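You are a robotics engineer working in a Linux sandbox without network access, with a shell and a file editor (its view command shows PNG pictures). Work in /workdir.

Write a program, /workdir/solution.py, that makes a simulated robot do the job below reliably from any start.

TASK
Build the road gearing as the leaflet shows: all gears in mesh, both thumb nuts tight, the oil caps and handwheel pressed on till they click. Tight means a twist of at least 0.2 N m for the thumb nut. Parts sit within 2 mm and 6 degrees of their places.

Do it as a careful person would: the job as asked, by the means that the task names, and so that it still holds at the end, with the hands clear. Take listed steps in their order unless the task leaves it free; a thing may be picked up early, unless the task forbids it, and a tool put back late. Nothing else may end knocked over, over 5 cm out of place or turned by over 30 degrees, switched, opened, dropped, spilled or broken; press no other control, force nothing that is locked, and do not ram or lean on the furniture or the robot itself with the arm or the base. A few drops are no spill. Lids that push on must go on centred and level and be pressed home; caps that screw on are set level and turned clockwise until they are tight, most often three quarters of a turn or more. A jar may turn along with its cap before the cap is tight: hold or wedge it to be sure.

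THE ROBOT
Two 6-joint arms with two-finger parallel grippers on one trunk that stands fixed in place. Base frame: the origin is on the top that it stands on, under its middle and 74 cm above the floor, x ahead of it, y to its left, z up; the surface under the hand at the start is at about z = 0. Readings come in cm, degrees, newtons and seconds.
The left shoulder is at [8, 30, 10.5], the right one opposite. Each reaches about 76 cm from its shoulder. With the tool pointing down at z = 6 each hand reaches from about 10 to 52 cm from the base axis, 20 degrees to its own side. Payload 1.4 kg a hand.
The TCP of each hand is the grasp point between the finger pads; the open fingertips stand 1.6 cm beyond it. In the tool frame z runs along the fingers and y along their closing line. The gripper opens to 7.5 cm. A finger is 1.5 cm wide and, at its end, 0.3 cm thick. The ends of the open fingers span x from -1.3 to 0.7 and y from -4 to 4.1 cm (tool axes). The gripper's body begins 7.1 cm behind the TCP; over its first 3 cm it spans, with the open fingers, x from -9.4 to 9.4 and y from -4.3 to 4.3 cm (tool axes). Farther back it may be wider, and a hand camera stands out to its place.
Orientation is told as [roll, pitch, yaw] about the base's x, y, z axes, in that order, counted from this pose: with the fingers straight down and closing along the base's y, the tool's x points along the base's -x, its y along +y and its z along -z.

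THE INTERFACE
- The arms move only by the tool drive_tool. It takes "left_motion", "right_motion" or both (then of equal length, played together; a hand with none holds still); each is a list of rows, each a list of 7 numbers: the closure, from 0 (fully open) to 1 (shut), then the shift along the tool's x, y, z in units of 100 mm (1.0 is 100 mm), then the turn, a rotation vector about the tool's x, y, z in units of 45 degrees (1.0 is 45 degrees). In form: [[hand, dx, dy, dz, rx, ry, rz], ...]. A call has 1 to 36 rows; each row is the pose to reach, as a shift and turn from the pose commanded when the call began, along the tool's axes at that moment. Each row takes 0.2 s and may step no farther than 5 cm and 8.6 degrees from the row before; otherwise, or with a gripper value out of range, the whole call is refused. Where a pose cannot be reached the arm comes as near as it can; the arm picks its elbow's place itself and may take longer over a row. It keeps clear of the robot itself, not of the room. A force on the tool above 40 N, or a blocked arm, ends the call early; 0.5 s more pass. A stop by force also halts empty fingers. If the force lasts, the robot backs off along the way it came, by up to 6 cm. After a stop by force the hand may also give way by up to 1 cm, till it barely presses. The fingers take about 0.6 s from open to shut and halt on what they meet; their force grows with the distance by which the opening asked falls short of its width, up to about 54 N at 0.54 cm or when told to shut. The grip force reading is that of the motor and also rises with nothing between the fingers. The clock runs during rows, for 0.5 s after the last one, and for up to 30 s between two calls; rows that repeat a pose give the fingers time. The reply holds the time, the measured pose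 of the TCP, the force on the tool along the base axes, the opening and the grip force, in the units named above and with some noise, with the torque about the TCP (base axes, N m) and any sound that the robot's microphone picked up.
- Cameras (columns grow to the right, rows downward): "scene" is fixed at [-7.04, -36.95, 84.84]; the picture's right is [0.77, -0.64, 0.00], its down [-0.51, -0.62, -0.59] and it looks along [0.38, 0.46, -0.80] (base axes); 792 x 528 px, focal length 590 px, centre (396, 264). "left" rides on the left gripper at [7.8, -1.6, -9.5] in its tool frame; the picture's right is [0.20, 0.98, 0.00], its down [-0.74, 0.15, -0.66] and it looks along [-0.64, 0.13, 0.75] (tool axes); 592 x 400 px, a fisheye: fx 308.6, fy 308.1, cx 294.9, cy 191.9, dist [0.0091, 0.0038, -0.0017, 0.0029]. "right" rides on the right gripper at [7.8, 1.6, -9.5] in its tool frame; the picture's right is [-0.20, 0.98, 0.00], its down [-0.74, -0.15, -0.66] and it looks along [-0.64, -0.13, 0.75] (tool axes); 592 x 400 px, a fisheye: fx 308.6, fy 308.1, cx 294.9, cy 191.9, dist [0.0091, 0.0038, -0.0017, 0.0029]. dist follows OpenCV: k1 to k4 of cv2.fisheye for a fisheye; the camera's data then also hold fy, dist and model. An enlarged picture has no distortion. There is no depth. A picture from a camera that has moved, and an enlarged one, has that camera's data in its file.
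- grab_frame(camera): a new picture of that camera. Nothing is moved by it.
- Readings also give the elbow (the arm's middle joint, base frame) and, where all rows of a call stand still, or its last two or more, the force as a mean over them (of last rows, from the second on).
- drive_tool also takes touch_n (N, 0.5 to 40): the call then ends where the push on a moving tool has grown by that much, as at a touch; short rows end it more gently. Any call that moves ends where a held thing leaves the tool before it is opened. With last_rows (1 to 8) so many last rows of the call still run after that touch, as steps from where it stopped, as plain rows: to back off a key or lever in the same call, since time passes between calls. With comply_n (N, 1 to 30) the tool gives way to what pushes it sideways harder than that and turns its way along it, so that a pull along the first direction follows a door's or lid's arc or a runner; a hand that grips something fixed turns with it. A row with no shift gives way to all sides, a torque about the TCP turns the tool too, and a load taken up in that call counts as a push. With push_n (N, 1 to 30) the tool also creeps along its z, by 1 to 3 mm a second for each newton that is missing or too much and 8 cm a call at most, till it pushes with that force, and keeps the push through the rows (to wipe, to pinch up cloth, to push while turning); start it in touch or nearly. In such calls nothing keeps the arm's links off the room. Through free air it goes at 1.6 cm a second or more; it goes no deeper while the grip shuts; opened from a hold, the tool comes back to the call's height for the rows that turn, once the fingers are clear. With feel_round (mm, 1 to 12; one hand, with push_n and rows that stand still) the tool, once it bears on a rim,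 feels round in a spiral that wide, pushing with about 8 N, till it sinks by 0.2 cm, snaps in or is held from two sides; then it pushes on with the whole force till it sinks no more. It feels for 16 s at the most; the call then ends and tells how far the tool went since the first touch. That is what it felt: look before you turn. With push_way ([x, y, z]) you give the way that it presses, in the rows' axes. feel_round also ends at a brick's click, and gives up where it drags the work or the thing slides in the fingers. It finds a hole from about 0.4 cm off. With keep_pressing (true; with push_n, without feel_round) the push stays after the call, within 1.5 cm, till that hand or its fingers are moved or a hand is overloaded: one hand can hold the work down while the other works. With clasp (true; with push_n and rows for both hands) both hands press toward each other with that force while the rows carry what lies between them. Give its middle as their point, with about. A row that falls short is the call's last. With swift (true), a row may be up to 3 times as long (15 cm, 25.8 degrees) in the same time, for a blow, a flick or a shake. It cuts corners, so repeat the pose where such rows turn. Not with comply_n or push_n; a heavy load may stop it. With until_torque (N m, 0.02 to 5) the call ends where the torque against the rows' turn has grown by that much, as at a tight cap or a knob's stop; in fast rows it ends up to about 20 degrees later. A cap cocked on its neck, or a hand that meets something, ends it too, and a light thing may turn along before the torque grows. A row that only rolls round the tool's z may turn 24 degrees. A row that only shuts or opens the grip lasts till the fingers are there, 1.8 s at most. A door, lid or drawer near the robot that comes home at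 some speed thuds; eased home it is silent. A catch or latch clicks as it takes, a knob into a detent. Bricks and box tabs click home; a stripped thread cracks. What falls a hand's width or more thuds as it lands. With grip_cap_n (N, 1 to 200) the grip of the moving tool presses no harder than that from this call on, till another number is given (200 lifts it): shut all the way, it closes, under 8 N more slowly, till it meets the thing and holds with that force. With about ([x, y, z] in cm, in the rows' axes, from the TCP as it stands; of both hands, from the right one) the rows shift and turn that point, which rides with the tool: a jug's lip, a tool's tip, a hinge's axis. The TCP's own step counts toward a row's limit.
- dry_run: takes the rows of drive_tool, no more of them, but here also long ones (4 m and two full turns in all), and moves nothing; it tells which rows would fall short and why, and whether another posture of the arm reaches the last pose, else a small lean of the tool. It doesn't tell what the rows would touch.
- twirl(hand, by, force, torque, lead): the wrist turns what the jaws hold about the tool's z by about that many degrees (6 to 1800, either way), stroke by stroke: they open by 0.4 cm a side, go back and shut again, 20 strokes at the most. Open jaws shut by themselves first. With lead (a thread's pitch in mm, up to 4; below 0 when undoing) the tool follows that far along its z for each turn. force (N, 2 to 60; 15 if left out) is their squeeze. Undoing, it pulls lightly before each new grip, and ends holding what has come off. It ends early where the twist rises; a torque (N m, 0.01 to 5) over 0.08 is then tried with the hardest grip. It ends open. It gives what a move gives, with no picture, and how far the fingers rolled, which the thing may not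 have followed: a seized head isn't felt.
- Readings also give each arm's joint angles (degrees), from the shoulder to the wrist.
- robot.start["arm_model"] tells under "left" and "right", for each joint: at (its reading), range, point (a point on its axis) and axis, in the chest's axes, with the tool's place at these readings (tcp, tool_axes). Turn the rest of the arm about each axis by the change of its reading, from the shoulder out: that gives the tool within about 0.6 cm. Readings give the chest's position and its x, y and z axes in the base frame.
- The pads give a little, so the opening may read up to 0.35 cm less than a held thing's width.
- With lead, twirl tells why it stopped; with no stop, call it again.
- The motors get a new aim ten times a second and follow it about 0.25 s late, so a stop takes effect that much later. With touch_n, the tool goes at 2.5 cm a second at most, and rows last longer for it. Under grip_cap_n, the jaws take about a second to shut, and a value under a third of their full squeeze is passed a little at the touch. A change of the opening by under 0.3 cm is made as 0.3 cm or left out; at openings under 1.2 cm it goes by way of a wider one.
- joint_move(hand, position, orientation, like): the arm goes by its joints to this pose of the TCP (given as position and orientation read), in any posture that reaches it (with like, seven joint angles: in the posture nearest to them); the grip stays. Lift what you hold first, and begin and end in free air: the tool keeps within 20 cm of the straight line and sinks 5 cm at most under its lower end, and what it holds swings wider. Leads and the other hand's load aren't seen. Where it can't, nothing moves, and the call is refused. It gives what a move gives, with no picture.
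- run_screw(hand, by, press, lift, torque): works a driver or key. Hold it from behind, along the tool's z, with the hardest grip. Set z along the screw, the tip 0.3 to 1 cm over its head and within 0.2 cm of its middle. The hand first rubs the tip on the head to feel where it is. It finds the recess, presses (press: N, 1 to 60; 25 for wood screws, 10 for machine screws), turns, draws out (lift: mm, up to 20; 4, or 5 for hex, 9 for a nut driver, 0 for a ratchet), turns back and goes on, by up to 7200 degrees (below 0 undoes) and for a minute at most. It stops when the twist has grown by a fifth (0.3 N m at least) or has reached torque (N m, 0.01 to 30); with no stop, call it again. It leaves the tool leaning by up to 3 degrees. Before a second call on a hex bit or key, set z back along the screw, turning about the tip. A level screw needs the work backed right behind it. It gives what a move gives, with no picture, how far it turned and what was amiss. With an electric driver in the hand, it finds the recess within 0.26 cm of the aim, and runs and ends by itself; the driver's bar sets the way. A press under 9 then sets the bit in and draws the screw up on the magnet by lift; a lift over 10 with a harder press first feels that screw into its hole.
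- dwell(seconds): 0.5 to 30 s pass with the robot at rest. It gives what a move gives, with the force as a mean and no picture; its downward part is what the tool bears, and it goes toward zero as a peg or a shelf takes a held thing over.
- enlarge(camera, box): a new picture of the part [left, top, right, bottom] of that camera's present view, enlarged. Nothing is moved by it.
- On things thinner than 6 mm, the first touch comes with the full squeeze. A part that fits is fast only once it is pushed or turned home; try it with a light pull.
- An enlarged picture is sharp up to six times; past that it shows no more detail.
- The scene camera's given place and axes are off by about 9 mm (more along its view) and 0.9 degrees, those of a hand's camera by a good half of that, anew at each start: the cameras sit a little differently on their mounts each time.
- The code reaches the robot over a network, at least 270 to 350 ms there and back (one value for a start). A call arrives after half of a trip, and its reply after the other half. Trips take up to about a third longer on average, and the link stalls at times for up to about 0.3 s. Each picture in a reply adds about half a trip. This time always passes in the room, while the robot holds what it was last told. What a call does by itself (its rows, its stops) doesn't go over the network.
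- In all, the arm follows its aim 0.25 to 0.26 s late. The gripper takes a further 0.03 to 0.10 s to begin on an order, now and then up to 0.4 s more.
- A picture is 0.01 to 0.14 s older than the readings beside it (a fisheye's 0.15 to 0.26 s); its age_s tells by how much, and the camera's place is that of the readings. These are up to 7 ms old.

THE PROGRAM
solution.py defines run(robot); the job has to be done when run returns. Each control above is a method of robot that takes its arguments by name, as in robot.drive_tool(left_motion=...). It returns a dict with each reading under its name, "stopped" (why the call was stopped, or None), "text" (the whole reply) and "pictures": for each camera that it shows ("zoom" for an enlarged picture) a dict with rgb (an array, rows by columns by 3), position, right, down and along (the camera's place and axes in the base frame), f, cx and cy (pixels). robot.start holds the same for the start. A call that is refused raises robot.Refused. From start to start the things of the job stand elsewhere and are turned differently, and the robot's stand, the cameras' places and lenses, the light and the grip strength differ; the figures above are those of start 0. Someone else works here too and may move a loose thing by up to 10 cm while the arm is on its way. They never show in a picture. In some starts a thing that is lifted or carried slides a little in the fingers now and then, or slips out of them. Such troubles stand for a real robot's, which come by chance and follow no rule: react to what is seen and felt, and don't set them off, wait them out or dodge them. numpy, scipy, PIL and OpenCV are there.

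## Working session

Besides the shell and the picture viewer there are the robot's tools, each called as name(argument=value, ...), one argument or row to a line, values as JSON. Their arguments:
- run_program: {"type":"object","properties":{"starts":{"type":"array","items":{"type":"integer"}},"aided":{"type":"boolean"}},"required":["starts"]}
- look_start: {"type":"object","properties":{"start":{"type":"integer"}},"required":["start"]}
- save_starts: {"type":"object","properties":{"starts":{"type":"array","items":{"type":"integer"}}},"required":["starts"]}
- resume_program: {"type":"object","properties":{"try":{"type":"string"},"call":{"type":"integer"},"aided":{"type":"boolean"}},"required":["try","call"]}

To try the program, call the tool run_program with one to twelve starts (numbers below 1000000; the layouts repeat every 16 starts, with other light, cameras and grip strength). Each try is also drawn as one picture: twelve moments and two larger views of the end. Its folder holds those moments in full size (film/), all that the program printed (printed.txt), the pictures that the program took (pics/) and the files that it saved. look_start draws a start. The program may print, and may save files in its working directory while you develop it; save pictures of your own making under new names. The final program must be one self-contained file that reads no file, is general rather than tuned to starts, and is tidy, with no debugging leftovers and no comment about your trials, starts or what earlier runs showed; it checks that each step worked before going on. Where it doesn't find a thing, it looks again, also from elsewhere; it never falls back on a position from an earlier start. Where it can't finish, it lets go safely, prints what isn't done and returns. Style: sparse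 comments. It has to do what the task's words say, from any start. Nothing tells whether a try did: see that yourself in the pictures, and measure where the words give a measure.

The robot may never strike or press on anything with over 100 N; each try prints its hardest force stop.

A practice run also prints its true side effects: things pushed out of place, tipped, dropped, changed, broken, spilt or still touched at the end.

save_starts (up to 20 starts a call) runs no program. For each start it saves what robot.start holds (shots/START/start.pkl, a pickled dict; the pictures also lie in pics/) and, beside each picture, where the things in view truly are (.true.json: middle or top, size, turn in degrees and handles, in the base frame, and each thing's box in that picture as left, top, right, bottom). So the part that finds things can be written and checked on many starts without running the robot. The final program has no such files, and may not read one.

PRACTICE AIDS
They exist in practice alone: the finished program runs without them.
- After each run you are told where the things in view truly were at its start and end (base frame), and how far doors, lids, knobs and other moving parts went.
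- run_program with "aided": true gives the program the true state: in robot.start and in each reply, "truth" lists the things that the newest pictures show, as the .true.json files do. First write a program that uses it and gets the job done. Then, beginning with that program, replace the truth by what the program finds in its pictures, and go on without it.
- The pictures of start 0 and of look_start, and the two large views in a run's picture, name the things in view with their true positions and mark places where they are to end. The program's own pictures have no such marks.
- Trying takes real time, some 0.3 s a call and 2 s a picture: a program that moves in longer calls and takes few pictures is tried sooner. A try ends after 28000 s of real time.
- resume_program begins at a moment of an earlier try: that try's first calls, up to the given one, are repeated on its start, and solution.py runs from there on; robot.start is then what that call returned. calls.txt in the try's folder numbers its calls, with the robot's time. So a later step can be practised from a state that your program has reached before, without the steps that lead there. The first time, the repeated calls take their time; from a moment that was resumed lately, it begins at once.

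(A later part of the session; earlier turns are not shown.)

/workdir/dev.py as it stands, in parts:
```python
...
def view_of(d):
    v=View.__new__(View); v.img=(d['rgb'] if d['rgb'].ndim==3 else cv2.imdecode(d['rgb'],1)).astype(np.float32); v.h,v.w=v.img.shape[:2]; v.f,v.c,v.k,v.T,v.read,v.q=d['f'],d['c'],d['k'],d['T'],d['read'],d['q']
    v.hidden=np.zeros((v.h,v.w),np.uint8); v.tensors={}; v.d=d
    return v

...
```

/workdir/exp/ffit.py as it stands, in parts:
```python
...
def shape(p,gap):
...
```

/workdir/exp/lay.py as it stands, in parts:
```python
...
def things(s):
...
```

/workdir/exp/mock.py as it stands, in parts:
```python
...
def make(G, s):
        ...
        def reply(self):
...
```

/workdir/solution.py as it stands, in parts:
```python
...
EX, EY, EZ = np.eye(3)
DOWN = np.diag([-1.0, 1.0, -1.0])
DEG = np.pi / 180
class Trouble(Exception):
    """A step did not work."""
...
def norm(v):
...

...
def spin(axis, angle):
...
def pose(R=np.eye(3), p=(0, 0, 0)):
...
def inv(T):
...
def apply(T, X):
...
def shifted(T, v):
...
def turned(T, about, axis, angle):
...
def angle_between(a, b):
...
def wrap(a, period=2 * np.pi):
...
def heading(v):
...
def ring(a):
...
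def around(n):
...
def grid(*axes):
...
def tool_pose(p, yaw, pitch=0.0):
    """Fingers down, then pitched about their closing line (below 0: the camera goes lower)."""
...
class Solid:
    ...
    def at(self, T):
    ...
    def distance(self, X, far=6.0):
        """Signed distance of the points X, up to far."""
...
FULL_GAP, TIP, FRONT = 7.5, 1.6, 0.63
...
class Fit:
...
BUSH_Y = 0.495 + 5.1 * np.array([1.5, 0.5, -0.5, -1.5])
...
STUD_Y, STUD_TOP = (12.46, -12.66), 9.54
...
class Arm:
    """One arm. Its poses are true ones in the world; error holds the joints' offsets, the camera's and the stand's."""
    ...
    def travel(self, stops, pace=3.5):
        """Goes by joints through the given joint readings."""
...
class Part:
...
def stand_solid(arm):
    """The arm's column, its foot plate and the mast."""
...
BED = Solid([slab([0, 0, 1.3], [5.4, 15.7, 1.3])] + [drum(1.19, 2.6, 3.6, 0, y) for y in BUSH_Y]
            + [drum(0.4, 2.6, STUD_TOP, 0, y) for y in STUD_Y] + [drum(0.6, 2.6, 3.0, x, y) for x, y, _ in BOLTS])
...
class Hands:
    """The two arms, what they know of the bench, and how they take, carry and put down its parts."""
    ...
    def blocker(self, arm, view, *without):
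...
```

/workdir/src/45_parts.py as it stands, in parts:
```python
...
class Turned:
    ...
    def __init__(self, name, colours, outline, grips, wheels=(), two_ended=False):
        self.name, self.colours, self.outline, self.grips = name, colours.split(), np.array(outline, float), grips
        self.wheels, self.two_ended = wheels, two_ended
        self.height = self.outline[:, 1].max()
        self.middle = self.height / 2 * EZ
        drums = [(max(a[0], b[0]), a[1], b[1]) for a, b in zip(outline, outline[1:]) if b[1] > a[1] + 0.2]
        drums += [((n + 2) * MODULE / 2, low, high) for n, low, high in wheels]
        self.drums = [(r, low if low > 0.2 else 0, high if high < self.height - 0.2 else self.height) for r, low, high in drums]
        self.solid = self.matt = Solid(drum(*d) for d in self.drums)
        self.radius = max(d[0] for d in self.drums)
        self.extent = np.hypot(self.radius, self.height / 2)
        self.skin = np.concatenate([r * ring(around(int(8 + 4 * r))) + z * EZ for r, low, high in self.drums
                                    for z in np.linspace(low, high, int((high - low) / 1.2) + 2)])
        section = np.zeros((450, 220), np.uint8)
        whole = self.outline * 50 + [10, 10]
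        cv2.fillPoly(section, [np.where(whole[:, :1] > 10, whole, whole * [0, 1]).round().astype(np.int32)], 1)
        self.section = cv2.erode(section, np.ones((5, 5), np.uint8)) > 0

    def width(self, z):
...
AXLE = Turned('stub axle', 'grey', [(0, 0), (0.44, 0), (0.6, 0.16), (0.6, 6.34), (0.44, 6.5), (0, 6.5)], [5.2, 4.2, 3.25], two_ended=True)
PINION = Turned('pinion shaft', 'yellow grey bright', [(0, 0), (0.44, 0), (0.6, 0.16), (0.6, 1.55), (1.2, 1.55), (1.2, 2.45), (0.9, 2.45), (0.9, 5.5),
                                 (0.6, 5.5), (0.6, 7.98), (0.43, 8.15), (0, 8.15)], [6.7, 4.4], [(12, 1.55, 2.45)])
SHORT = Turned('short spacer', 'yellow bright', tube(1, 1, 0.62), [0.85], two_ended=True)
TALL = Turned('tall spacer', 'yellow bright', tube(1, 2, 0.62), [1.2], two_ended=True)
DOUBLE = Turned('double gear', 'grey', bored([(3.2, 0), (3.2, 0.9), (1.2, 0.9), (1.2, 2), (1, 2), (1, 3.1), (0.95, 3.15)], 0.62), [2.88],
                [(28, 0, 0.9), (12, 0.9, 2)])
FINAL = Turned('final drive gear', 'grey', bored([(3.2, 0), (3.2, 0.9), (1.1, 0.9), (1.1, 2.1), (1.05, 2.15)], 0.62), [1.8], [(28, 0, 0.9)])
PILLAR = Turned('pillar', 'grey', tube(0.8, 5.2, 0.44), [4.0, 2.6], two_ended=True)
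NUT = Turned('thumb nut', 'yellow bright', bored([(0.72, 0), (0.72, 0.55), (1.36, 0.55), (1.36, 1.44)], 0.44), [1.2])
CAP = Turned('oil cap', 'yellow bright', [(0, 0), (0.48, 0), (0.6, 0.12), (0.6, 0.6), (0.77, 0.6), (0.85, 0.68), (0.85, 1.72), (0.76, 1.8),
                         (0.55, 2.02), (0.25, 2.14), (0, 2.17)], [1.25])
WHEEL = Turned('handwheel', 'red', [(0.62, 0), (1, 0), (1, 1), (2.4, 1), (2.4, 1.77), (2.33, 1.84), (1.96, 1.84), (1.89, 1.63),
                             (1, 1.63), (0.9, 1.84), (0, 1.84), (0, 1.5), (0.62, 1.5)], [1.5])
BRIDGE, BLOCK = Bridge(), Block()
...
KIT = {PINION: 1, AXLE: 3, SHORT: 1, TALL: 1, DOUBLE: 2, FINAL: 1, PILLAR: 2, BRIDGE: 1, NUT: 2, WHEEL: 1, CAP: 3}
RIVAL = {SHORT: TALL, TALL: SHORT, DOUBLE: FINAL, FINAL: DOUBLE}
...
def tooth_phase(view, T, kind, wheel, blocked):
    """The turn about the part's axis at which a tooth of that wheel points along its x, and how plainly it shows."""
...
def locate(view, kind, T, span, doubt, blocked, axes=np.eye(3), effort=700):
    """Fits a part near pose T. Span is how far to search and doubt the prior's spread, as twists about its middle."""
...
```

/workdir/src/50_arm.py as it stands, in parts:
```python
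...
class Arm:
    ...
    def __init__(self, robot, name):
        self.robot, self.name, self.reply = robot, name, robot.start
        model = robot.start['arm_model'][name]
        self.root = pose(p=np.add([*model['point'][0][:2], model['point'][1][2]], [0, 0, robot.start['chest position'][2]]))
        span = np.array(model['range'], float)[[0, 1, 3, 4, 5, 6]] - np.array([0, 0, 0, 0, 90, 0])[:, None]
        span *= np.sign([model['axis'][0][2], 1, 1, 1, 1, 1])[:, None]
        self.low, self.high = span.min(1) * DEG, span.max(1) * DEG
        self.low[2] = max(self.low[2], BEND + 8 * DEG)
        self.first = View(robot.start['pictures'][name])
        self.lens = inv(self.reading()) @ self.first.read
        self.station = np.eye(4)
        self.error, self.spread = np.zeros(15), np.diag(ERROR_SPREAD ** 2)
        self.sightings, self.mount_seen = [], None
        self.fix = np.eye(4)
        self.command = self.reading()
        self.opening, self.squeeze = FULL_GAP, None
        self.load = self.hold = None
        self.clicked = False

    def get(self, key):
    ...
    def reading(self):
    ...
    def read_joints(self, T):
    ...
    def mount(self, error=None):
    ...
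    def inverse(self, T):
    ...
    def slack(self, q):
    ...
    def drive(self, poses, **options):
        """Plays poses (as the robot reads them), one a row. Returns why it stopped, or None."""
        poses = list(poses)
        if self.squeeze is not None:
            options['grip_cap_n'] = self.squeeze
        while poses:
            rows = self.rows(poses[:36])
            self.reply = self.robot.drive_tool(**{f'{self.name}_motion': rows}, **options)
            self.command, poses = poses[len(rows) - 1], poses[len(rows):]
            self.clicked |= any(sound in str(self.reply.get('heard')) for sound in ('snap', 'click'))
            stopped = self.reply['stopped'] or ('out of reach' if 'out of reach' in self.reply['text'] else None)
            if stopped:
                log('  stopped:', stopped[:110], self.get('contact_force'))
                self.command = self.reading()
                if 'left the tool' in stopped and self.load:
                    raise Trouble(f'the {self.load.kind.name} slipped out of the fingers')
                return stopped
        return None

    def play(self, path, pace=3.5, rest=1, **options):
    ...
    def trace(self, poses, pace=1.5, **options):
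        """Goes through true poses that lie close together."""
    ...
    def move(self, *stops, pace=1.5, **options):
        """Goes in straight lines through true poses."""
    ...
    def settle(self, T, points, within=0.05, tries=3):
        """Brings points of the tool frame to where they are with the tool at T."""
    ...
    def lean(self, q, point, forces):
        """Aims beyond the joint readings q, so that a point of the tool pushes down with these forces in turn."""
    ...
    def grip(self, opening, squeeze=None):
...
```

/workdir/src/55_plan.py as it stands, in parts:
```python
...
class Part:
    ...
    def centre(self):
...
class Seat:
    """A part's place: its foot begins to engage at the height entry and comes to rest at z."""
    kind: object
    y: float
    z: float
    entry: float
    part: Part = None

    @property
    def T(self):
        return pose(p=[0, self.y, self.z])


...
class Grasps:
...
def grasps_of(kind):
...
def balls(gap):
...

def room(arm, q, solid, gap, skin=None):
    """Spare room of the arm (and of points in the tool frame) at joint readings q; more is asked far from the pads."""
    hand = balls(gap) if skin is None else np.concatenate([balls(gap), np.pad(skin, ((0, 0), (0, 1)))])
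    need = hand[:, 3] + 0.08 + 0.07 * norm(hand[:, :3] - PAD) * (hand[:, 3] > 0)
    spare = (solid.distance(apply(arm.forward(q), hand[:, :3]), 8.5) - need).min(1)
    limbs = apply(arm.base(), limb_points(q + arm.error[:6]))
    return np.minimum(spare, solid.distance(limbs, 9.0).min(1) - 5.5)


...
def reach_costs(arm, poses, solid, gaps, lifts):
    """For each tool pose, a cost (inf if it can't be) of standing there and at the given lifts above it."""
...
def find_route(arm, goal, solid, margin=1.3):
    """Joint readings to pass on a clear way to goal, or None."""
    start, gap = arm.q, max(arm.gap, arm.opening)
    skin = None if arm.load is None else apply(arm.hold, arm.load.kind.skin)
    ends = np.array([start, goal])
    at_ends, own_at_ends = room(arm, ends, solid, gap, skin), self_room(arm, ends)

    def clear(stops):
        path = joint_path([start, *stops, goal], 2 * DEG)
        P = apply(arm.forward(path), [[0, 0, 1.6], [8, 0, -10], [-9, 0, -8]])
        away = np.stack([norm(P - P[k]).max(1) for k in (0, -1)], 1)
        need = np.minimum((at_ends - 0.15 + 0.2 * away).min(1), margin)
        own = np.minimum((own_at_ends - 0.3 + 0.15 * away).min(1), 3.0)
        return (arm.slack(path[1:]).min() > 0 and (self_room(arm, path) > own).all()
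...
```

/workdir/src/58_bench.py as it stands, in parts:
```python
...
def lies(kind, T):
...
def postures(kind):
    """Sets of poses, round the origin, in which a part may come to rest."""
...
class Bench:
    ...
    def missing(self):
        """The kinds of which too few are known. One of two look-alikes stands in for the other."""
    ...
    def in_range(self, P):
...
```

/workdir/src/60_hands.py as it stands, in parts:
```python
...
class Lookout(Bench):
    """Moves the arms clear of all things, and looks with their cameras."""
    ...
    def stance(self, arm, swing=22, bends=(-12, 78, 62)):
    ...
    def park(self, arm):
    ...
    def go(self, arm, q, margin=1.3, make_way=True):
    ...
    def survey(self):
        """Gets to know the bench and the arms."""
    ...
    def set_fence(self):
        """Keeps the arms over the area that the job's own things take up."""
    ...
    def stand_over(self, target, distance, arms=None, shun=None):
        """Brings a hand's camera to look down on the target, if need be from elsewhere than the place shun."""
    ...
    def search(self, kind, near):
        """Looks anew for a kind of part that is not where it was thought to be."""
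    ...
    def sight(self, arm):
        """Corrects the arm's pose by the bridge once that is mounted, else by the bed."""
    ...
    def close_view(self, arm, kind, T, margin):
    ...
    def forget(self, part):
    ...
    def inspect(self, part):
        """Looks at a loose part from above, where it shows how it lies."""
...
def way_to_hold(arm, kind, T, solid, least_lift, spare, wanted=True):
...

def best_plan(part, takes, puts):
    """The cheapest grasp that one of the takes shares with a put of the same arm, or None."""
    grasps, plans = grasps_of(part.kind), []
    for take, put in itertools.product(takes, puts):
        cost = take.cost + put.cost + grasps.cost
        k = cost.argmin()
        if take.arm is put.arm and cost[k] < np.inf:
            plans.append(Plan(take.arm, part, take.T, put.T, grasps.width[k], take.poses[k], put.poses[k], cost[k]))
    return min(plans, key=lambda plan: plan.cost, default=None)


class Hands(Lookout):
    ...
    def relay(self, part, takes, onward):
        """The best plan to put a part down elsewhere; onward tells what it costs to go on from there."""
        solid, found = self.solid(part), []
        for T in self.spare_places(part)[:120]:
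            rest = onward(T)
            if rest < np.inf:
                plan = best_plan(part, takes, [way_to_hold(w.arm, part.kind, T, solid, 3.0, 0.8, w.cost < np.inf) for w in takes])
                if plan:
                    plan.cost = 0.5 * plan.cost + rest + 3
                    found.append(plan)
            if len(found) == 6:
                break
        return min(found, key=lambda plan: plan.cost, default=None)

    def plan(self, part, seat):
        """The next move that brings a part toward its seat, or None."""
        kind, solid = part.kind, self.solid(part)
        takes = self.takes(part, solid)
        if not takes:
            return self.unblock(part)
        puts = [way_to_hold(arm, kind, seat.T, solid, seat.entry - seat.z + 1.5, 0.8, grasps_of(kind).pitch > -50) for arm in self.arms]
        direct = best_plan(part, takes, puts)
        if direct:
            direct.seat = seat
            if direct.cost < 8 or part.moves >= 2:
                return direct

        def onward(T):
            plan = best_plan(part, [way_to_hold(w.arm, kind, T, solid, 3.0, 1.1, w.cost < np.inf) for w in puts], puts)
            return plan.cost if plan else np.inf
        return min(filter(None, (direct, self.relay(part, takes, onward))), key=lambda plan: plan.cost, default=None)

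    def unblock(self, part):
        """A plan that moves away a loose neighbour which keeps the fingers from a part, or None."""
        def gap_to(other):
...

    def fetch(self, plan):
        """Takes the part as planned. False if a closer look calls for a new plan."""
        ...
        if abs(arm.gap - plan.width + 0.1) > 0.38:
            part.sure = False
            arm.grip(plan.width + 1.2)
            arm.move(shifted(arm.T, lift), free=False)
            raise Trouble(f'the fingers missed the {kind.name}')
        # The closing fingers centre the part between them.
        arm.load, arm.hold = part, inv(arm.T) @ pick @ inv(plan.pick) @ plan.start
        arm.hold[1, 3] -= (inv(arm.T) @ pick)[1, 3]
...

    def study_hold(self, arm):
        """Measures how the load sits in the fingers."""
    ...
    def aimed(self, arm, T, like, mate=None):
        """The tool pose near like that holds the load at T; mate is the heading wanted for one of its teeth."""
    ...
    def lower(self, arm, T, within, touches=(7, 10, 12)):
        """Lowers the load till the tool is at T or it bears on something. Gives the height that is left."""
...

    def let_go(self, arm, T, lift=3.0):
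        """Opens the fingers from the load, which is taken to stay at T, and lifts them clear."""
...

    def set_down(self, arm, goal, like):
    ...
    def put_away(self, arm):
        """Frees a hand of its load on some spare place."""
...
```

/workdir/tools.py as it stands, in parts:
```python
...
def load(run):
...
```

View /workdir/start0/pics/000_scene.png

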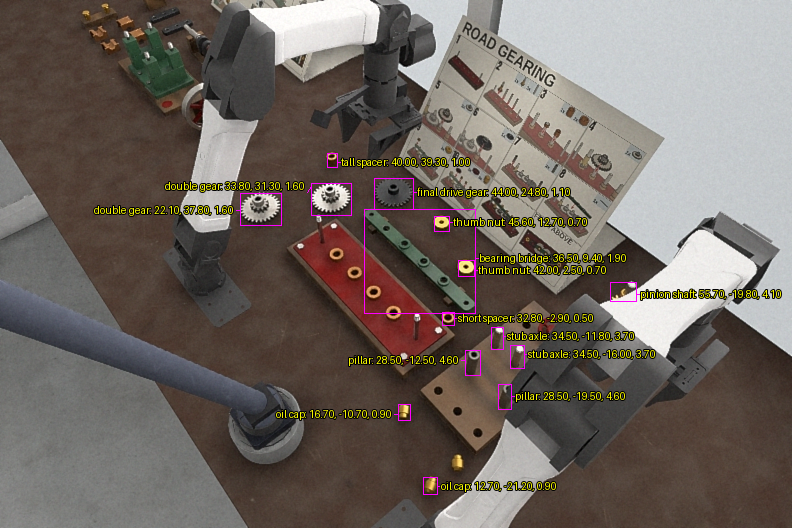

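```bash
cd /workdir && df -h . | tail -1 && python3 - <<'EOF'
import re
def sub(path, a, b, n=1):
    s = open(path).read(); assert s.count(a) >= 1, (path, a); open(path, 'w').write(s.replace(a, b, n))

# slip detection by the opening
sub('src/50_arm.py', "        self.load = self.hold = None\n", "        self.load = self.hold = self.held_gap = None\n")
sub('src/50_arm.py', """            if stopped:
                log('  stopped:', stopped[:110], self.get('contact_force'))
                self.command = self.reading()
                if 'left the tool' in stopped and self.load:
                    raise Trouble(f'the {self.load.kind.name} slipped out of the fingers')
                return stopped
""", """            if stopped:
                log('  stopped:', stopped[:150], self.get('contact_force'))
                self.command = self.reading()
            if self.load and self.gap < self.held_gap - 0.5:
                raise Trouble(f'the {self.load.kind.name} slipped out of the fingers')
            if stopped:
                return stopped
""")
sub('src/45_parts.py', """        self.skin = np.concatenate([r * ring(around(int(8 + 4 * r))) + z * EZ for r, low, high in self.drums
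                                    for z in np.linspace(low, high, int((high - low) / 1.2) + 2)])""",
"""        self.skin = np.concatenate([np.zeros((1, 3))] + [r * ring(around(int(8 + 4 * r))) + z * EZ for r, low, high in self.drums
                                                         for z in np.linspace(low, high, int((high - low) / 1.2) + 2)])""")
sub('src/55_plan.py', "    part: Part = None\n", "    part: Part = None\n    done: bool = False\n    presses: int = 0\n")
sub('src/55_plan.py', """def room(arm, q, solid, gap, skin=None):
    \"\"\"Spare room of the arm (and of points in the tool frame) at joint readings q; more is asked far from the pads.\"\"\"
    hand = balls(gap) if skin is None else np.concatenate([balls(gap), np.pad(skin, ((0, 0), (0, 1)))])
""", """def room(arm, q, solid, gap, laden=False):
    \"\"\"Spare room of the arm (and its load) at joint readings q; more is asked far from the pads.\"\"\"
    hand = balls(gap)
    if laden and arm.load:
        hand = np.concatenate([hand, np.pad(apply(arm.hold, arm.load.kind.skin), ((0, 0), (0, 1)))])
""")
sub('src/55_plan.py', "    skin = None if arm.load is None else apply(arm.hold, arm.load.kind.skin)\n", "")
sub('src/55_plan.py', "solid, gap, skin)", "solid, gap, True)", 9)

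s = open('src/60_hands.py').read()
a, b = s.index("    def plan(self, part, seat):"), s.index("    def unblock(self, part):")
s = s[:a] + '''    def plan(self, parts, seat):
        """The next move that brings one of the parts toward the seat, or None."""
        kind, ways = seat.kind, []
        for part in parts:
            solid = self.solid(part)
            puts = [way_to_hold(arm, kind, seat.T, solid, seat.entry - seat.z + 1.5, 0.8, grasps_of(kind).pitch > -50) for arm in self.arms]
            ways.append((part, self.takes(part, solid), puts))
        best = cheapest(best_plan(*way) for way in ways)
        if best:
            best.seat = seat
            if best.cost < 8 or best.part.moves >= 2:
                return best
        for part, takes, puts in sorted((way for way in ways if way[1]), key=lambda way: way[0].moves):
            def onward(T):
                plan = best_plan(part, [way_to_hold(w.arm, kind, T, self.solid(part), 3.0, 1.1, w.cost < np.inf) for w in puts], puts)
                return plan.cost if plan else np.inf
            best = cheapest((best, self.relay(part, takes, onward)))
            if best:
                return best
        return next(filter(None, map(self.unblock, parts)), None)

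''' + s[b:]
s = s.replace("    return min(plans, key=lambda plan: plan.cost, default=None)\n", "    return cheapest(plans)\n")
s = s.replace("        return min(found, key=lambda plan: plan.cost, default=None)\n", "        return cheapest(found)\n")
s = s.replace("def best_plan(part, takes, puts):", "def cheapest(plans):\n    return min(filter(None, plans), key=lambda plan: plan.cost, default=None)\n\n\ndef best_plan(part, takes, puts):")
s = s.replace("""            part.sure = False
            arm.grip(plan.width + 1.2)
            arm.move(shifted(arm.T, lift), free=False)
            raise Trouble""", """            arm.grip(plan.width + 1.2)
            arm.move(shifted(arm.T, lift), free=False)
            self.forget(part)
            raise Trouble""")
s = s.replace("        arm.load, arm.hold = part, inv(arm.T)", "        arm.load, arm.held_gap, arm.hold = part, arm.gap, inv(arm.T)")
s = s.replace("""    def let_go(self, arm, T, lift=3.0):""", """    def wiggle(self, arm, T, radius):
        \"\"\"Rubs the load round in a spiral, turning it to and fro, while the tool aims at T.\"\"\"
        a, foot = np.linspace(0, 1, 60), (T @ arm.hold)[:3, 3]
        size = radius * np.sin(np.pi * a) ** 0.5
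        poses = turned(T, foot, EZ, size * np.sin(6 * np.pi * a) / max(arm.load.kind.extent, 3))
        arm.trace(np.concatenate([[arm.T], shifted(poses, size[:, None] * ring(4 * np.pi * a))]), pace=0.25, free=False)

    def rise(self, arm):
        \"\"\"Lifts the hand and its load straight up till they are clear.\"\"\"
        poses = shifted(arm.T, np.arange(0, 10, 0.5)[:, None] * EZ)
        Q = arm.inverse(poses @ inv(arm.fix))
        Q = Q[np.cumprod(arm.slack(Q) > DEG) > 0]
        best = np.minimum(room(arm, Q, self.solid(), arm.gap, True), 1.0).argmax() if len(Q) else 0
        if best:
            arm.move(poses[best], pace=1.0, free=False)

    def open_wide(self, arm):
        solid = self.solid()
        arm.grip(next((gap for gap in (FULL_GAP, 6.0, 4.5) if room(arm, arm.q[None], solid, gap)[0] > 0.3), arm.opening))

    def let_go(self, arm, T, lift=3.0):""")
open('src/60_hands.py', 'w').write(s)
EOF
cat > src/70_job.py <<'EOF'
# ---------------------------------------------------------------- the job

THREAD_START, THREAD_LEAD, TIGHT = 9.3, 0.125, 0.3
FINGERTIP = np.array([0.03, 0.0, TIP])


def leaflet_seats():
    """The seats in the leaflet's order."""
    return ([Seat(PINION, BUSH_Y[0], 2.06, 3.6)] + [Seat(AXLE, y, 2.0, 3.6) for y in BUSH_Y[1:]]
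            + [Seat(SHORT, BUSH_Y[2], 3.6, 8.5), Seat(TALL, BUSH_Y[3], 3.6, 8.5)]
            + [Seat(kind, y, z, 8.5) for kind, y, z in zip((DOUBLE, DOUBLE, FINAL), BUSH_Y[1:], (3.6, 4.6, 5.6))]
            + [Seat(PILLAR, y, 2.6, STUD_TOP) for y in STUD_Y] + [Seat(BRIDGE, 0.0, 7.8, 10.15)]
            + [Seat(NUT, y, THREAD_START, STUD_TOP) for y in STUD_Y]
            + [Seat(WHEEL, BUSH_Y[0], 9.3, 10.2)] + [Seat(CAP, y, 8.73, 9.28) for y in BUSH_Y[1:]])


def about_seat(seat, G, turn, z):
    """Tool poses for the grasp G on a seat's part, turned and at the height z."""
    return pose(spin(EZ, turn), np.multiply.outer(z, EZ) + seat.y * EY) @ G


class Job(Hands):
    """Builds the gearing seat by seat."""

    def __init__(self, robot):
        super().__init__(robot)
        self.seats, self.tooth = leaflet_seats(), 0.0

    def loose(self, kind):
        return [p for p in self.parts if p.kind is kind and not p.seat]

    def complete(self, seat):
        troubles = 0
        for _ in range(30):
            try:
                if seat.part is None:
                    self.advance(seat)
                elif seat.kind is NUT:
                    self.screw(seat)
                elif seat.kind in (WHEEL, CAP):
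                    self.press(seat)
                else:
                    seat.done = True
            except (Trouble, ValueError, self.robot.Refused) as why:
                log('TROUBLE', why, '' if isinstance(why, Trouble) else traceback.format_exc())
                troubles += 1
                self.recover(seat)
                if troubles == 8:
                    raise Trouble(str(why)) from why
            if seat.done:
                return
        raise Trouble(f'the {seat.kind.name} could not be brought to its place')

    def advance(self, seat):
        """Makes one move toward filling a seat."""
        kind, parts = seat.kind, self.loose(seat.kind)
        unsure = [p for p in parts if lies(kind, p.T) and not p.sure]
        if not parts and kind not in self.missing():
            for double in self.loose(RIVAL[kind]):
                if not self.loose(kind):
                    double.sure = False
                    self.inspect(double)
        elif not parts:
            self.search(kind, self.last_seen.get(kind))
            if kind in self.missing():
                raise Trouble(f'the {kind.name} is not to be found')
        elif unsure:
            self.inspect(unsure[0])
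        else:
            plan = self.plan(parts, seat)
            if plan is None:
                self.forget(parts[0])
                raise Trouble(f'there is no way to take the {kind.name}')
            log('MOUNT' if plan.seat else 'RELAY', plan.part.kind.name, seat.y, plan.arm.name, 'cost', plan.cost, 'from', plan.part.centre, 'to', plan.goal[:3, 3], 'slant', np.arccos(-np.array([plan.pick[2, 2], plan.place[2, 2]])) / DEG, 't', self.robot.t)
            if not self.fetch(plan):
                return
            if plan.seat:
                self.insert(plan)
            else:
                self.set_down(plan.arm, plan.goal, plan.place)

    def insert(self, plan):
        """Puts the load into its seat."""
        arm, part, seat, like = plan.arm, plan.part, plan.seat, plan.place
        kind, up = seat.kind, seat.entry - seat.z
        points = [[0, y, 0] for y in STUD_Y] if kind is BRIDGE else [[0, 0, 0]]
        mate = (12 * (-np.pi / 2 - self.tooth) - np.pi) / 28 + np.pi / 2 if kind in (DOUBLE, FINAL) else None
        if kind is NUT:
            G = inv(seat.T) @ like
            start, end = self.stroke(arm, seat, G, (0.0, up + 1.5))
            like = about_seat(seat, G, start, seat.z)
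        self.go(arm, arm.inverse(shifted(like, (up + 1.5) * EZ)))
        arm.clicked = False
        for attempt in range(4):
            self.sight(arm)
            self.study_hold(arm)
            T = self.aimed(arm, seat.T, like, mate)
            if not room(arm, arm.inverse(T)[None], self.solid(), arm.gap)[0] > -0.35:
                raise Trouble(f'the {kind.name} has shifted too far in the fingers')
            if kind is BRIDGE or attempt:
                arm.settle(shifted(T, (up + 0.7) * EZ), apply(arm.hold, points), 0.1, 2)
                self.sight(arm)
            arm.settle(shifted(T, (up + 0.45) * EZ), apply(arm.hold, points))
            log('  at', apply(arm.T @ arm.hold, points) - apply(seat.T, points))
            if self.start_thread(arm, seat, T, start - end, attempt) if kind is NUT else self.engage(arm, T, up, attempt):
                break
            arm.move(shifted(T, (up + 1.0) * EZ), pace=1.0, free=False)
        else:
            raise Trouble(f'the {kind.name} does not go on')
        self.let_go(arm, seat.T @ pose(spin(EZ, heading((arm.T @ arm.hold)[:3, 0]))), up + 1.5)
        self.confirm(arm, seat, part)
        seat.done = arm.clicked and kind in (WHEEL, CAP)

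    def engage(self, arm, T, up, attempt):
        """Lowers the load into its seat, wiggling it where it catches. True if it got there."""
        within = min(0.55 * up, 0.42)
        left = self.lower(arm, T, within)
        for radius in (0.25 + 0.05 * attempt, 0.35 + 0.05 * attempt):
            if left > within:
                self.wiggle(arm, shifted(T, (left - 0.35) * EZ), radius)
                left = self.lower(arm, T, within)
        return left <= within

    def confirm(self, arm, seat, part):
        """Looks whether a part sits in its seat. One that doesn't counts as loose again."""
        kind, seat.part, part.seat = seat.kind, None, None
        for again in (False, True):
            if again:
                arm = self.stand_over(part.centre, 24 if kind is BRIDGE else 16, shun=(arm.T @ arm.mount())[:3, 3])
            self.open_wide(arm)
            self.sight(arm)
            view = self.close_view(arm, kind, part.T, 1.5)
            blocked = self.blocker(view, part)
            fit = locate(view, kind, part.T, [0.2, 0.2, 1.0 if again else 0.6, 0, 0, 0], [0.08, 0.08, 0.5, 0.04, 0.04, 0.003], blocked)
            off, tilt = fit.T[:3, 3] - seat.T[:3, 3], angle_between(fit.T[:3, 2], EZ)
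            note('placed', view, kind, fit)
            log('  placed', off, 'tilt', tilt / DEG, fit.score)
            if fit.score > 0.3 and norm(off[:2]) < 0.35 and (-0.9 if kind is NUT else -0.4) < off[2] < 0.35 and tilt * max(kind.extent, 4) < 0.45:
                break
        else:
            part.T, part.sure = fit.T, False
            if fit.score <= 0.3:
                self.forget(part)
            raise Trouble(f'the {kind.name} is not in its place')
        seat.part, part.seat = part, seat
        part.T = seat.T if kind is BRIDGE else seat.T @ pose(spin(EZ, heading(fit.T[:3, 0])), (kind is NUT) * off[2] * EZ)
        if kind in (PINION, DOUBLE):
            self.tooth = heading(fit.T[:3, 0]) + (tooth_phase(view, fit.T, kind, kind.wheels[1], blocked)[0] if kind is DOUBLE else 0)
        return arm, fit.T

    def stroke(self, arm, seat, G, lifts):
        """The turns between which an arm can go farthest round a nut with the grasp G, clockwise."""
        turns = around(72)
        poses = about_seat(seat, G, turns, np.full(72, seat.z - 0.7 * (seat.part is not None)))
        free = reach_costs(arm, poses, self.solid(seat.part), np.full(72, 3.7), lifts) < np.inf
        steady = np.abs(np.diff(arm.inverse(poses), axis=0, append=arm.inverse(poses[:1]))).max(1) < 20 * DEG
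        runs = [np.cumprod(np.roll(free & np.roll(free, -1) & steady, -k)).sum() for k in range(72)]
        if not max(runs):
            raise Trouble(f'the {arm.name} hand cannot turn the {seat.kind.name}')
        return turns[np.argmax(runs)] + min(max(runs), 48) * turns[1], turns[np.argmax(runs)]

    def start_thread(self, arm, seat, T, by, attempt):
        """Sets the nut on its stud and turns it. True if the thread then holds against a light pull."""
        G = inv(seat.T) @ T
        self.lower(arm, T, 0.0, (5,))
        if attempt:
            self.wiggle(arm, shifted(arm.T, -0.3 * EZ), 0.15 + 0.05 * attempt)
        z = (arm.T @ arm.hold)[2, 3]
        arm.trace(about_seat(seat, G, np.linspace(0, -by, 100), np.full(100, min(z, seat.z + 0.1) - 0.3)), pace=2, free=False, rest=2)
        before = arm.T
        arm.move(shifted(before, 0.8 * EZ), pace=0.4, free=False, rest=2)
        risen = (arm.T - before)[2, 3]
        log('  thread', z, (before @ arm.hold)[:3, 3] - seat.T[:3, 3], 'risen', risen, arm.get('contact_force'))
        if risen < 0.3:
            arm.move(before, pace=0.4, free=False)
        else:
            arm.trace(about_seat(seat, G, np.linspace(-by, 0, 100), np.full(100, seat.entry + 0.8)), pace=2)
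        return risen < 0.3

    def screw(self, seat):
        """Runs a nut down its stud stroke by stroke, and tightens it."""
        part, grasps, options = seat.part, grasps_of(NUT), []
        for arm, k in itertools.product(self.arms, np.flatnonzero((np.abs(grasps.pitch) <= 24) & (grasps.cost == 0))):
            with contextlib.suppress(Trouble):
                start, end = self.stroke(arm, seat, grasps.G[k], (0.0, 0.7, 3.5))
                options.append((start - end - abs(grasps.pitch[k]) * 2 * DEG, arm, grasps.G[k], start, end))
        if not options:
            raise Trouble('no hand can turn the thumb nut')
        _, arm, G, start, end = max(options, key=lambda o: o[0])
        log('SCREW', arm.name, (start - end) / DEG, 'slant', np.arccos(-G[2, 2]) / DEG, 't', self.robot.t)
        arm.opening = 3.7
        self.go(arm, arm.inverse(about_seat(seat, G, (start + end) / 2, part.T[2, 3] + 2.8)))
        self.sight(arm)

        def swing(a, b, z, pace=2, **options):
            stopped = arm.trace(about_seat(seat, G, np.linspace(a, b, 100), np.full(100, z)), pace, **options)
            return stopped, b + wrap(heading((arm.T @ inv(G))[:3, 0]) - b + 2.5) - 2.5 + 0 * a
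        z, turn = part.T[2, 3], (start + end) / 2
        arm.move(about_seat(seat, G, turn, z), pace=1.0, touch_n=8)
        for _ in range(int(12 * 2 * np.pi / (start - end))):
            swing(turn, start, z)
            arm.grip(0, 30)
            if abs(arm.gap - NUT.width(1)) > 0.4:
                break
            stopped = arm.trace(about_seat(seat, G, np.linspace(start, end, 100), np.full(100, z - 0.15)), 2, free=False, until_torque=0.15, rest=2)
            turn = (start + end) / 2 + wrap(heading((arm.T @ inv(G))[:3, 0]) - (start + end) / 2)
            z = max(z - THREAD_LEAD * (start - turn) / (2 * np.pi), 8.6)
            log('  stroke', (start - turn) / DEG, z, (arm.T @ inv(G))[:3, 3] - [0, seat.y, 0], 'F', arm.get('contact_force'), 'M', arm.get('moment'))
            arm.grip(3.7)
            if stopped and self.tighten(arm, seat, G, turn, (start + end) / 2 + 15 * DEG, z):
                seat.done = True
                break
            turn = (start + end) / 2 + wrap(heading((arm.T @ inv(G))[:3, 0]) - (start + end) / 2)
        arm.grip(3.7)
        arm.move(shifted(arm.T, 3 * EZ), pace=1.0, free=False)
        part.T, tight, seat.done = pose(p=[0, seat.y, z]), seat.done, False
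        self.confirm(arm, seat, part)
        seat.done = tight and part.T[2, 3] < 8.85

    def tighten(self, arm, seat, G, turn, start, z):
        """Twists a nut with the hardest grip. True if it takes the torque of a tight one."""
        def swing(a, b, pace, **options):
            arm.trace(about_seat(seat, G, np.linspace(a, b, 60), np.full(60, z)), pace, **options)
        swing(turn, start, 2)
        arm.grip(0, 200)
        peak = 0.0
        for turn in start - 4 * DEG * np.arange(1, 9):
            swing(turn + 4 * DEG, turn, 0.3, free=False, rest=3)
            peak = max(peak, arm.get('moment')[2])
            log('  tighten', arm.get('moment'), arm.get('finger_force'))
            if peak > TIGHT + 0.07:
                break
        swing(turn, turn + 2 * DEG, 0.3, free=False)
        arm.grip(3.7)
        return peak > TIGHT

    def press(self, seat):
        """Pushes a part home with the fingertips, harder and harder till it clicks."""
        part, options = seat.part, []
        A = grid(around(24), np.arange(-12, 13, 6) * DEG, np.array([-8, 0, 8]) * DEG)
        R = spin(EZ, A[:, 0]) @ spin(EY, A[:, 1]) @ spin(EX, A[:, 2]) @ DOWN
        poses = pose(R, apply(seat.T, seat.kind.height * EZ) - R @ FINGERTIP)
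        for arm in self.arms:
            cost = reach_costs(arm, poses, self.solid(part), np.full(len(R), 0.5), (0.0, 2.5))
            for k in np.flatnonzero(cost < np.inf):
                q = arm.inverse(poses[k])
                strain = arm.strain(q, FINGERTIP, -30 * EZ)
                if arm.slack(q + strain) > 3 * DEG:
                    options.append((cost[k] + (norm(strain) + norm(A[k, 1:]) ** 2 / (8 * DEG)) / (8 * DEG), arm, poses[k]))
        if not options:
            raise Trouble(f'no hand can press on the {seat.kind.name}')
        cost, arm, T = min(options, key=lambda o: o[0])
        log('PRESS', seat.kind.name, arm.name, cost, 't', self.robot.t)
        arm.opening = 3.0
        self.go(arm, arm.inverse(shifted(T, 2.5 * EZ)))
        self.sight(arm)
        arm.grip(0.5, 60)
        arm.settle(shifted(T, 0.5 * EZ), FINGERTIP)
        arm.move(shifted(T, -0.2 * EZ), pace=0.3, free=False, rest=2)
        q, arm.clicked = arm.read_joints(arm.command), False
        for force in range(4, 37, 4):
            stopped = arm.lean(q, FINGERTIP, [force - 3, force - 2, force - 1, force, force, force])
            off = apply(arm.T, FINGERTIP) - apply(T, FINGERTIP)
            log('  lean', force, off, arm.get('contact_force'), arm.clicked)
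            if stopped or arm.clicked or norm(off[:2]) > 0.5:
                break
        if not stopped:
            arm.lean(q, FINGERTIP, np.linspace(force, 0, 8))
        arm.move(shifted(T, 2.5 * EZ), free=False)
        seat.presses += force == 36
        self.confirm(arm, seat, part)
        seat.done = arm.clicked or seat.presses == 2

    def recover(self, seat):
        """Gets the hands free and clear after a step that went wrong."""
        for arm in self.arms:
            with contextlib.suppress(Trouble, ValueError, self.robot.Refused):
                part, arm.load = arm.load, None
                if part:
                    arm.grip(0)
                    part.T = arm.T @ arm.hold
                if part and arm.gap > arm.held_gap - 0.5:
                    arm.load = part
                elif arm.opening == 0:
                    arm.grip(arm.gap + 1.2)
                self.rise(arm)
                if arm.load:
                    self.put_away(arm)
                elif part and part.kind is seat.kind and norm(part.T[:2, 3] - seat.T[:2, 3]) < 1:
                    part.T = seat.T
                    self.confirm(arm, seat, part)
                elif part:
                    self.forget(part)

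    def build(self):
        try:
            if self.cells is None:
                self.survey()
            for seat in self.seats:
                if not seat.done:
                    self.complete(seat)
        except (Trouble, ValueError, self.robot.Refused) as why:
            log('FAILED', traceback.format_exc())
            print(f'Stopped, as {why}. Not done:', ', '.join(seat.kind.name for seat in self.seats if not seat.done))
        for arm in self.arms:
            with contextlib.suppress(Trouble, ValueError, self.robot.Refused):
                self.park(arm)


def run(robot):
    Job(robot).build()
EOF
cat > exp/devlib.py <<'EOF'
import pickle, time, os, traceback, signal, threading
BORN, LAST, LIMIT = time.time(), [time.time()], [4500]
class Overdue(BaseException): pass
def watchdog(*a):
    if time.time() - LAST[0] > 400 or time.time() - BORN > LIMIT[0]:
        log('WATCHDOG', ''.join(traceback.format_stack(a[1])[-8:])); save(); os._exit(3)
def guard():
    try: signal.signal(signal.SIGALRM, watchdog); signal.setitimer(signal.ITIMER_REAL, 10, 10)
    except ValueError:
        import sys; me = threading.get_ident()
        def loop():
            while True: time.sleep(10); watchdog(0, sys._current_frames()[me])
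        threading.Thread(target=loop, daemon=True).start()
LOG, JOB = [], [None]
def log(*a):
    with open('log.txt', 'a') as f: print(*[(np.round(np.asarray(x, float), 2) + 0).tolist() if isinstance(x, (np.ndarray, float, np.floating)) or isinstance(x, list) and x and isinstance(x[0], float) else x for x in a], file=f)
def note(tag, v, kind=None, fit=None):
    if tag in ('identify',): return
    job = JOB[0]; arm = v.arm; d = dict(tag=tag, f=v.f, c=v.c, k=v.k, T=v.T, read=v.read, q=getattr(v, 'q', None), kind=kind and kind.name, fit=fit and fit.T, score=fit and fit.score, call=job and job.robot.n)
    same = next((e for e in LOG[-8:] if e.get('id') == id(v) and e['sum'] == float(v.img[::9, ::9].sum())), None)
    d.update(id=id(v), sum=float(v.img[::9, ::9].sum()), rgb=same['rgb'] if same else cv2.imencode('.jpg', v.img.astype(np.uint8), [1, 95, cv2.IMWRITE_JPEG_SAMPLING_FACTOR, cv2.IMWRITE_JPEG_SAMPLING_FACTOR_444])[1])
    if arm: d.update(h=arm.name, gap=arm.gap, tool=arm.T, mount=arm.mount(), lens=arm.lens, hold=arm.hold, load=arm.load and arm.load.kind.name)
    if job: d.update(parts=[(p.kind.name, p.T, bool(p.seat)) for p in job.parts])
    LOG.append(d)
    if tag != 'guess': log('   #%d' % (len(LOG) - 1), tag)
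def save():
    pickle.dump(LOG, open('log.pkl', 'wb'))
class Counted:
    def __init__(self, robot, n=0): guard(); self.r, self.n, self.start, self.Refused, self.t, self.last = robot, n, robot.start, robot.Refused, 0, None
    def __getattr__(self, name):
        f = getattr(self.r, name)
        def call(**k):
            self.n += 1; LAST[0] = time.time(); out = f(**k); LAST[0] = time.time(); self.t = out.get('t', self.t); self.last = out
            if out.get('heard'): log('   HEARD', out['heard'], 'call', self.n)
            return out
        return call
KINDS_BY_NAME = {k.name: k for k in KIT}
class Pk(pickle.Pickler):
    def persistent_id(self, o):
        if isinstance(o, Counted): return 'robot'
        if isinstance(o, (Turned, Bridge)): return 'kind:' + o.name
        if isinstance(o, type) and globals().get(o.__name__) is o: return 'cls:' + o.__name__
        if isinstance(o, np.ndarray) and o.ndim == 3 and o.size > 500000: return 'cells' if o.dtype == float else 'img:%d:%d' % o.shape[:2]
def checkpoint(job, name):
    for a in job.arms: a.reply = {k: v for k, v in a.reply.items() if k != 'pictures'}
    job.calls = job.robot.n
    Pk(open(f'state_{name}.pkl', 'wb')).dump(job); log('CHECKPOINT', name, 'call', job.robot.n, 't', job.robot.t, 'real', round(time.time() - BORN))
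def restore(robot, path):
    class Up(pickle.Unpickler):
        def persistent_load(self, p):
            if p == 'cells': m = np.arange(-256, 257) * .25; return np.stack([*np.meshgrid(m, m), np.zeros((513, 513))], -1)
            if p[:4] == 'img:': return np.zeros((*map(int, p.split(':')[1:]), 3), np.float32)
            return robot if p == 'robot' else KINDS_BY_NAME[p[5:]] if p[:5] == 'kind:' else globals()[p[4:]]
    return Up(open(path, 'rb')).load()
EOF
cat > exp/full.py <<'EOF'
def inventory(job): log('PARTS', [(p.kind.name, p.centre.round(1).tolist(), 'lies' if lies(p.kind, p.T) else '') for p in job.parts if not p.seat], 'missing', [k.name for k in job.missing()])
_complete = Job.complete
def complete(self, seat):
    k = self.seats.index(seat); checkpoint(self, k)
    if k == 0: inventory(self)
    _complete(self, seat)
Job.complete = complete
def run(robot):
    robot = Counted(robot)
    try:
        if robot.start.get('t', 0) > 5:
            job = restore(robot, open('/workdir/resume.txt').read().strip()); robot.n = job.calls
            robot.start = dict(pickle.load(open(os.path.dirname(open('/workdir/resume.txt').read().strip()) + '/start.pkl', 'rb')))
            pickle.dump(robot.start, open('start.pkl', 'wb'))
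        else:
            job = Job(robot); pickle.dump({k: v for k, v in robot.start.items()}, open('start.pkl', 'wb'))
        JOB[0] = job
        job.build(); checkpoint(job, 'end')
        log('END', 'ALL DONE' if all(s.done for s in job.seats) else 'NOT DONE', 't', robot.t, 'calls', robot.n)
    except Exception: log(traceback.format_exc())
    save()
EOF
sed -i 's/v.hidden=np.zeros((v.h,v.w),np.uint8); v.tensors={}; v.d=d/v.hidden=np.zeros((v.h,v.w),np.uint8); v.tensors={}; v.d=d; v.arm=None/' dev.py
./mk exp/full.py && wc solution.py
```

```text
/dev/vda        252G  3.7G   78G   5% /
  2332  14636 114976 solution.py
```

```bash
cd /workdir
cat > exp/t1.py <<'EOF'
# mock run of the whole job with vision stubbed out by the truth
import sys,os; from mock import make
from lay import things as _things
D=f'/tmp/mk{os.getpid()}'; os.makedirs(D,exist_ok=True); os.chdir(D)
G=globals(); exec(compile(open('/workdir/solution.py').read(),'/workdir/solution.py','exec'),G)
LIMIT[0]=1e9
def locate(view,kind,T,*a,**k): return Fit(T,None,1,100,.6)
def tooth_phase(*a): return 0,1
Lookout.sight=lambda *a:None
def note(*a): pass
def checkpoint(*a): pass
def truth(s):
    L=_things(s); y0=max(t['centre'][1] for t in L if t['name']=='pillar')+21.95 if sum(t['name']=='pillar' for t in L)==2 else {5:4.4}.get(s,-.6 if s in(4,6,9,11,14,15) else 9.4)
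    y0={5:4.4}.get(s,-.6 if s in(4,6,9,11,14,15) else 9.4); out=[]
    extra=pickle.load(open(f'/workdir/runs/016_start{s}/scene.pkl','rb'))['views'][0]['reply']['truth'] if os.path.exists(f'/workdir/runs/016_start{s}') else []
    for t in L+extra:
        k=KINDS_BY_NAME[t['name']]; c=np.add(t['centre'],[-25.5,-y0-.05,0])
        if k in(AXLE,PILLAR) or any(p.kind is k and norm(c-p.centre)<1.2 for p in out): continue
        if k is BRIDGE: T=pose(spin(EZ,(t['yaw']+90)*DEG),[c[0],c[1],t['foot_top_z'][0]])
        elif t['tilt']>20: T=pose(spin(EZ,t['yaw']*DEG)@spin(EY,t['tilt']*DEG),c)@pose(p=-k.middle)
        else: T=pose(p=[c[0],c[1],t['foot_top_z'][0]])
        out.append(Part(k,T))
    return out,y0
def survey(self):
    self.parts,y0=truth(S)
    for a in self.arms: a.station=pose(p=[-25.5,-y0,0])
    B=pose(p=[7.5,-25.4,0]); self.rest=pose(p=[11,.45,0])
    self.furniture=BED+BLOCK.solid.at(B)+REST.at(self.rest)+LEAFLET.at(pose(p=[24.5,.6,0]))
    self.parts+=[Part(k,pose(p=p)) for k,f in((AXLE,BLOCK.axles),(PILLAR,BLOCK.pillars)) for p in apply(B,f)]
    if WHEEL in self.missing(): self.parts.append(Part(WHEEL,pose(p=[17,-28.9,2])))
    rng=np.random.default_rng(S)
    for _ in range(200):
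        for k in self.missing():
            T=pose(p=[rng.uniform(-15,22),rng.uniform(-38,30),0])@postures(k)[k is CAP][rng.integers(len(postures(k)[k is CAP]))]
            if (self.furniture+self.things()+stand_solid(self.arms[0])+stand_solid(self.arms[1])).distance(apply(T,k.skin)).min()>1.5: self.parts.append(Part(k,T)); log('INVENTED',k.name)
    m=np.arange(-256,257)*.25; self.cells=np.stack([*np.meshgrid(m,m),np.zeros((513,513))],-1)
    self.bare=self.in_range(self.cells)&((self.furniture+self.things()).distance(self.cells+.1*EZ)>.5)
    self.set_fence()
    for a in self.arms: a.travel([a.inverse(tool_pose(a.T[:3,3]+[-8,0,3],0,-5*DEG)),self.stance(a)])
Lookout.survey=survey
def search(self,kind,near): raise SystemExit('search '+kind.name)
Lookout.search=search
_grip=Arm.grip
def grip(self,opening,squeeze=None):
    R=self.robot.r; R.width[self.name]=0
    if opening==0: R.width[self.name]=WIDTH[0]-.1
    R.r[self.name+'_moment']=[0,0,.4*(squeeze==200)]
    return _grip(self,opening,squeeze)
Arm.grip=grip; WIDTH=[0]
_f=Hands.fetch
def fetch(self,plan): WIDTH[0]=plan.width; return _f(self,plan)
Hands.fetch=fetch
_st=Job.start_thread
def start_thread(self,*a): _st(self,*a); return True
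Job.start_thread=start_thread
_tr=Arm.trace; N=[0]
def atrace(self,*a,**k):
    r=_tr(self,*a,**k)
    if 'until_torque' in k:
        N[0]+=1
        if N[0]%11==0: return 'torque'
    return r
Arm.trace=atrace
_sc=Job.screw
def screw(self,seat): WIDTH[0]=2.72; N[0]=0; _sc(self,seat)
Job.screw=screw
_lean=Arm.lean
def lean(self,q,p,f): self.clicked=True; return _lean(self,q,p,np.multiply(f,.1))
Arm.lean=lean
for S in map(int,sys.argv[1:]):
    open('log.txt','w').close(); t=time.time()
    try: run(make(G,S))
    except SystemExit as e: log('EXIT',e)
    os.system(f'cp log.txt /tmp/mock_{S}.txt'); print('== start',S,round(time.time()-t),flush=True)
    os.system("grep -E -A14 'Traceback|WATCHDOG' log.txt | head -40; grep -E 'RELAY|TROUBLE|EXIT|END|INVENTED' log.txt | cut -c1-200")
EOF
timeout 500 ./py exp/t1.py 0; grep -E 'MOUNT|RELAY|SCREW|PRESS' /tmp/mock_0.txt | cut -c1-200
```

```text
== start 0 12
INVENTED oil cap
RELAY oil cap -7.15 left cost 10.55 from [-8.8, -20.15, 0.9] to [-14.98, 1.63, 0.85] slant [6.0, 6.0] t 1203.3
END ALL DONE t 1293.1 calls 567
MOUNT pinion shaft 8.14 right cost 1.69 from [30.2, -29.25, 4.08] to [0.0, 8.14, 2.06] slant [30.0, 30.0] t 7.0
MOUNT stub axle 3.04 right cost 0.71 from [9.0, -29.6, 3.65] to [0.0, 3.04, 2.0] slant [18.0, 18.0] t 39.7
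MOUNT stub axle -2.05 right cost 0.29 from [9.0, -25.4, 3.65] to [0.0, -2.05, 2.0] slant [12.0, 12.0] t 76.9
MOUNT stub axle -7.15 right cost 0.11 from [9.0, -21.2, 3.65] to [0.0, -7.15, 2.0] slant [6.0, 6.0] t 113.1
MOUNT short spacer -2.05 left cost 2.19 from [7.3, -12.35, 0.5] to [0.0, -2.05, 3.6] slant [12.0, 12.0] t 145.0
MOUNT tall spacer -7.15 left cost 0.38 from [14.5, 29.85, 1.0] to [0.0, -7.15, 3.6] slant [0.0, nan] t 181.3
MOUNT double gear 3.04 left cost 0.06 from [-3.4, 28.35, 1.58] to [0.0, 3.04, 3.6] slant [6.0, 6.0] t 216.6
MOUNT double gear -2.05 left cost 0.07 from [8.3, 21.85, 1.58] to [0.0, -2.05, 4.6] slant [6.0, 6.0] t 247.7
MOUNT final drive gear -7.15 left cost 0.06 from [18.5, 15.35, 1.08] to [0.0, -7.15, 5.6] slant [6.0, 6.0] t 277.2
MOUNT pillar 12.46 left cost 0.9 from [3.0, -21.9, 4.6] to [0.0, 12.46, 2.6] slant [18.0, 18.0] t 308.7
MOUNT pillar -12.66 right cost 0.26 from [3.0, -28.9, 4.6] to [0.0, -12.66, 2.6] slant [12.0, 12.0] t 340.7
MOUNT bearing bridge 0.0 left cost 0.31 from [11.0, -0.16, 1.6] to [0.0, 0.0, 7.8] slant [0.0, 0.0] t 383.1
MOUNT thumb nut 12.46 left cost 0.3 from [20.1, 3.25, 0.72] to [0.0, 12.46, 9.3] slant [6.0, 6.0] t 421.7
SCREW left 240.0 slant 0.0 t 475.0
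MOUNT thumb nut -12.66 left cost 0.58 from [16.5, -6.95, 0.72] to [0.0, -12.66, 9.3] slant [12.0, 12.0] t 724.8
SCREW right 230.0 slant 6.0 t 769.9
MOUNT handwheel 8.14 right cost 1.76 from [17.0, -28.9, 2.92] to [0.0, 8.14, 9.3] slant [30.0, 30.0] t 1014.4
PRESS handwheel left 1.64 t 1046.3
MOUNT oil cap 3.04 right cost 5.58 from [15.19, -37.81, 0.85] to [0.0, 3.04, 8.73] slant [36.0, 54.0] t 1093.1
PRESS oil cap left 1.65 t 1127.2
MOUNT oil cap -2.05 left cost 5.73 from [-12.8, -30.65, 0.9] to [0.0, -2.05, 8.73] slant [36.0, 54.0] t 1152.2
PRESS oil cap left 1.77 t 1184.0
RELAY oil cap -7.15 left cost 10.55 from [-8.8, -20.15, 0.9] to [-14.98, 1.63, 0.85] slant [6.0, 6.0] t 1203.3
MOUNT oil cap -7.15 left cost 6.74 from [-15.95, 2.03, 0.85] to [0.0, -7.15, 8.73] slant [42.0, 48.0] t 1235.3
PRESS oil cap left 1.99 t 1270.7/workdir/solution.py:2020: RuntimeWarning: invalid value encountered in arccos
  log('MOUNT' if plan.seat else 'RELAY', plan.part.kind.name, seat.y, plan.arm.name, 'cost', plan.cost, 'from', plan.part.centre, 'to', plan.goal[:3, 3], 'slant', np.arccos(-np.array([plan.pick[2, 2], plan.place[2, 2]])) / DEG, 't', self.robot.t)
```

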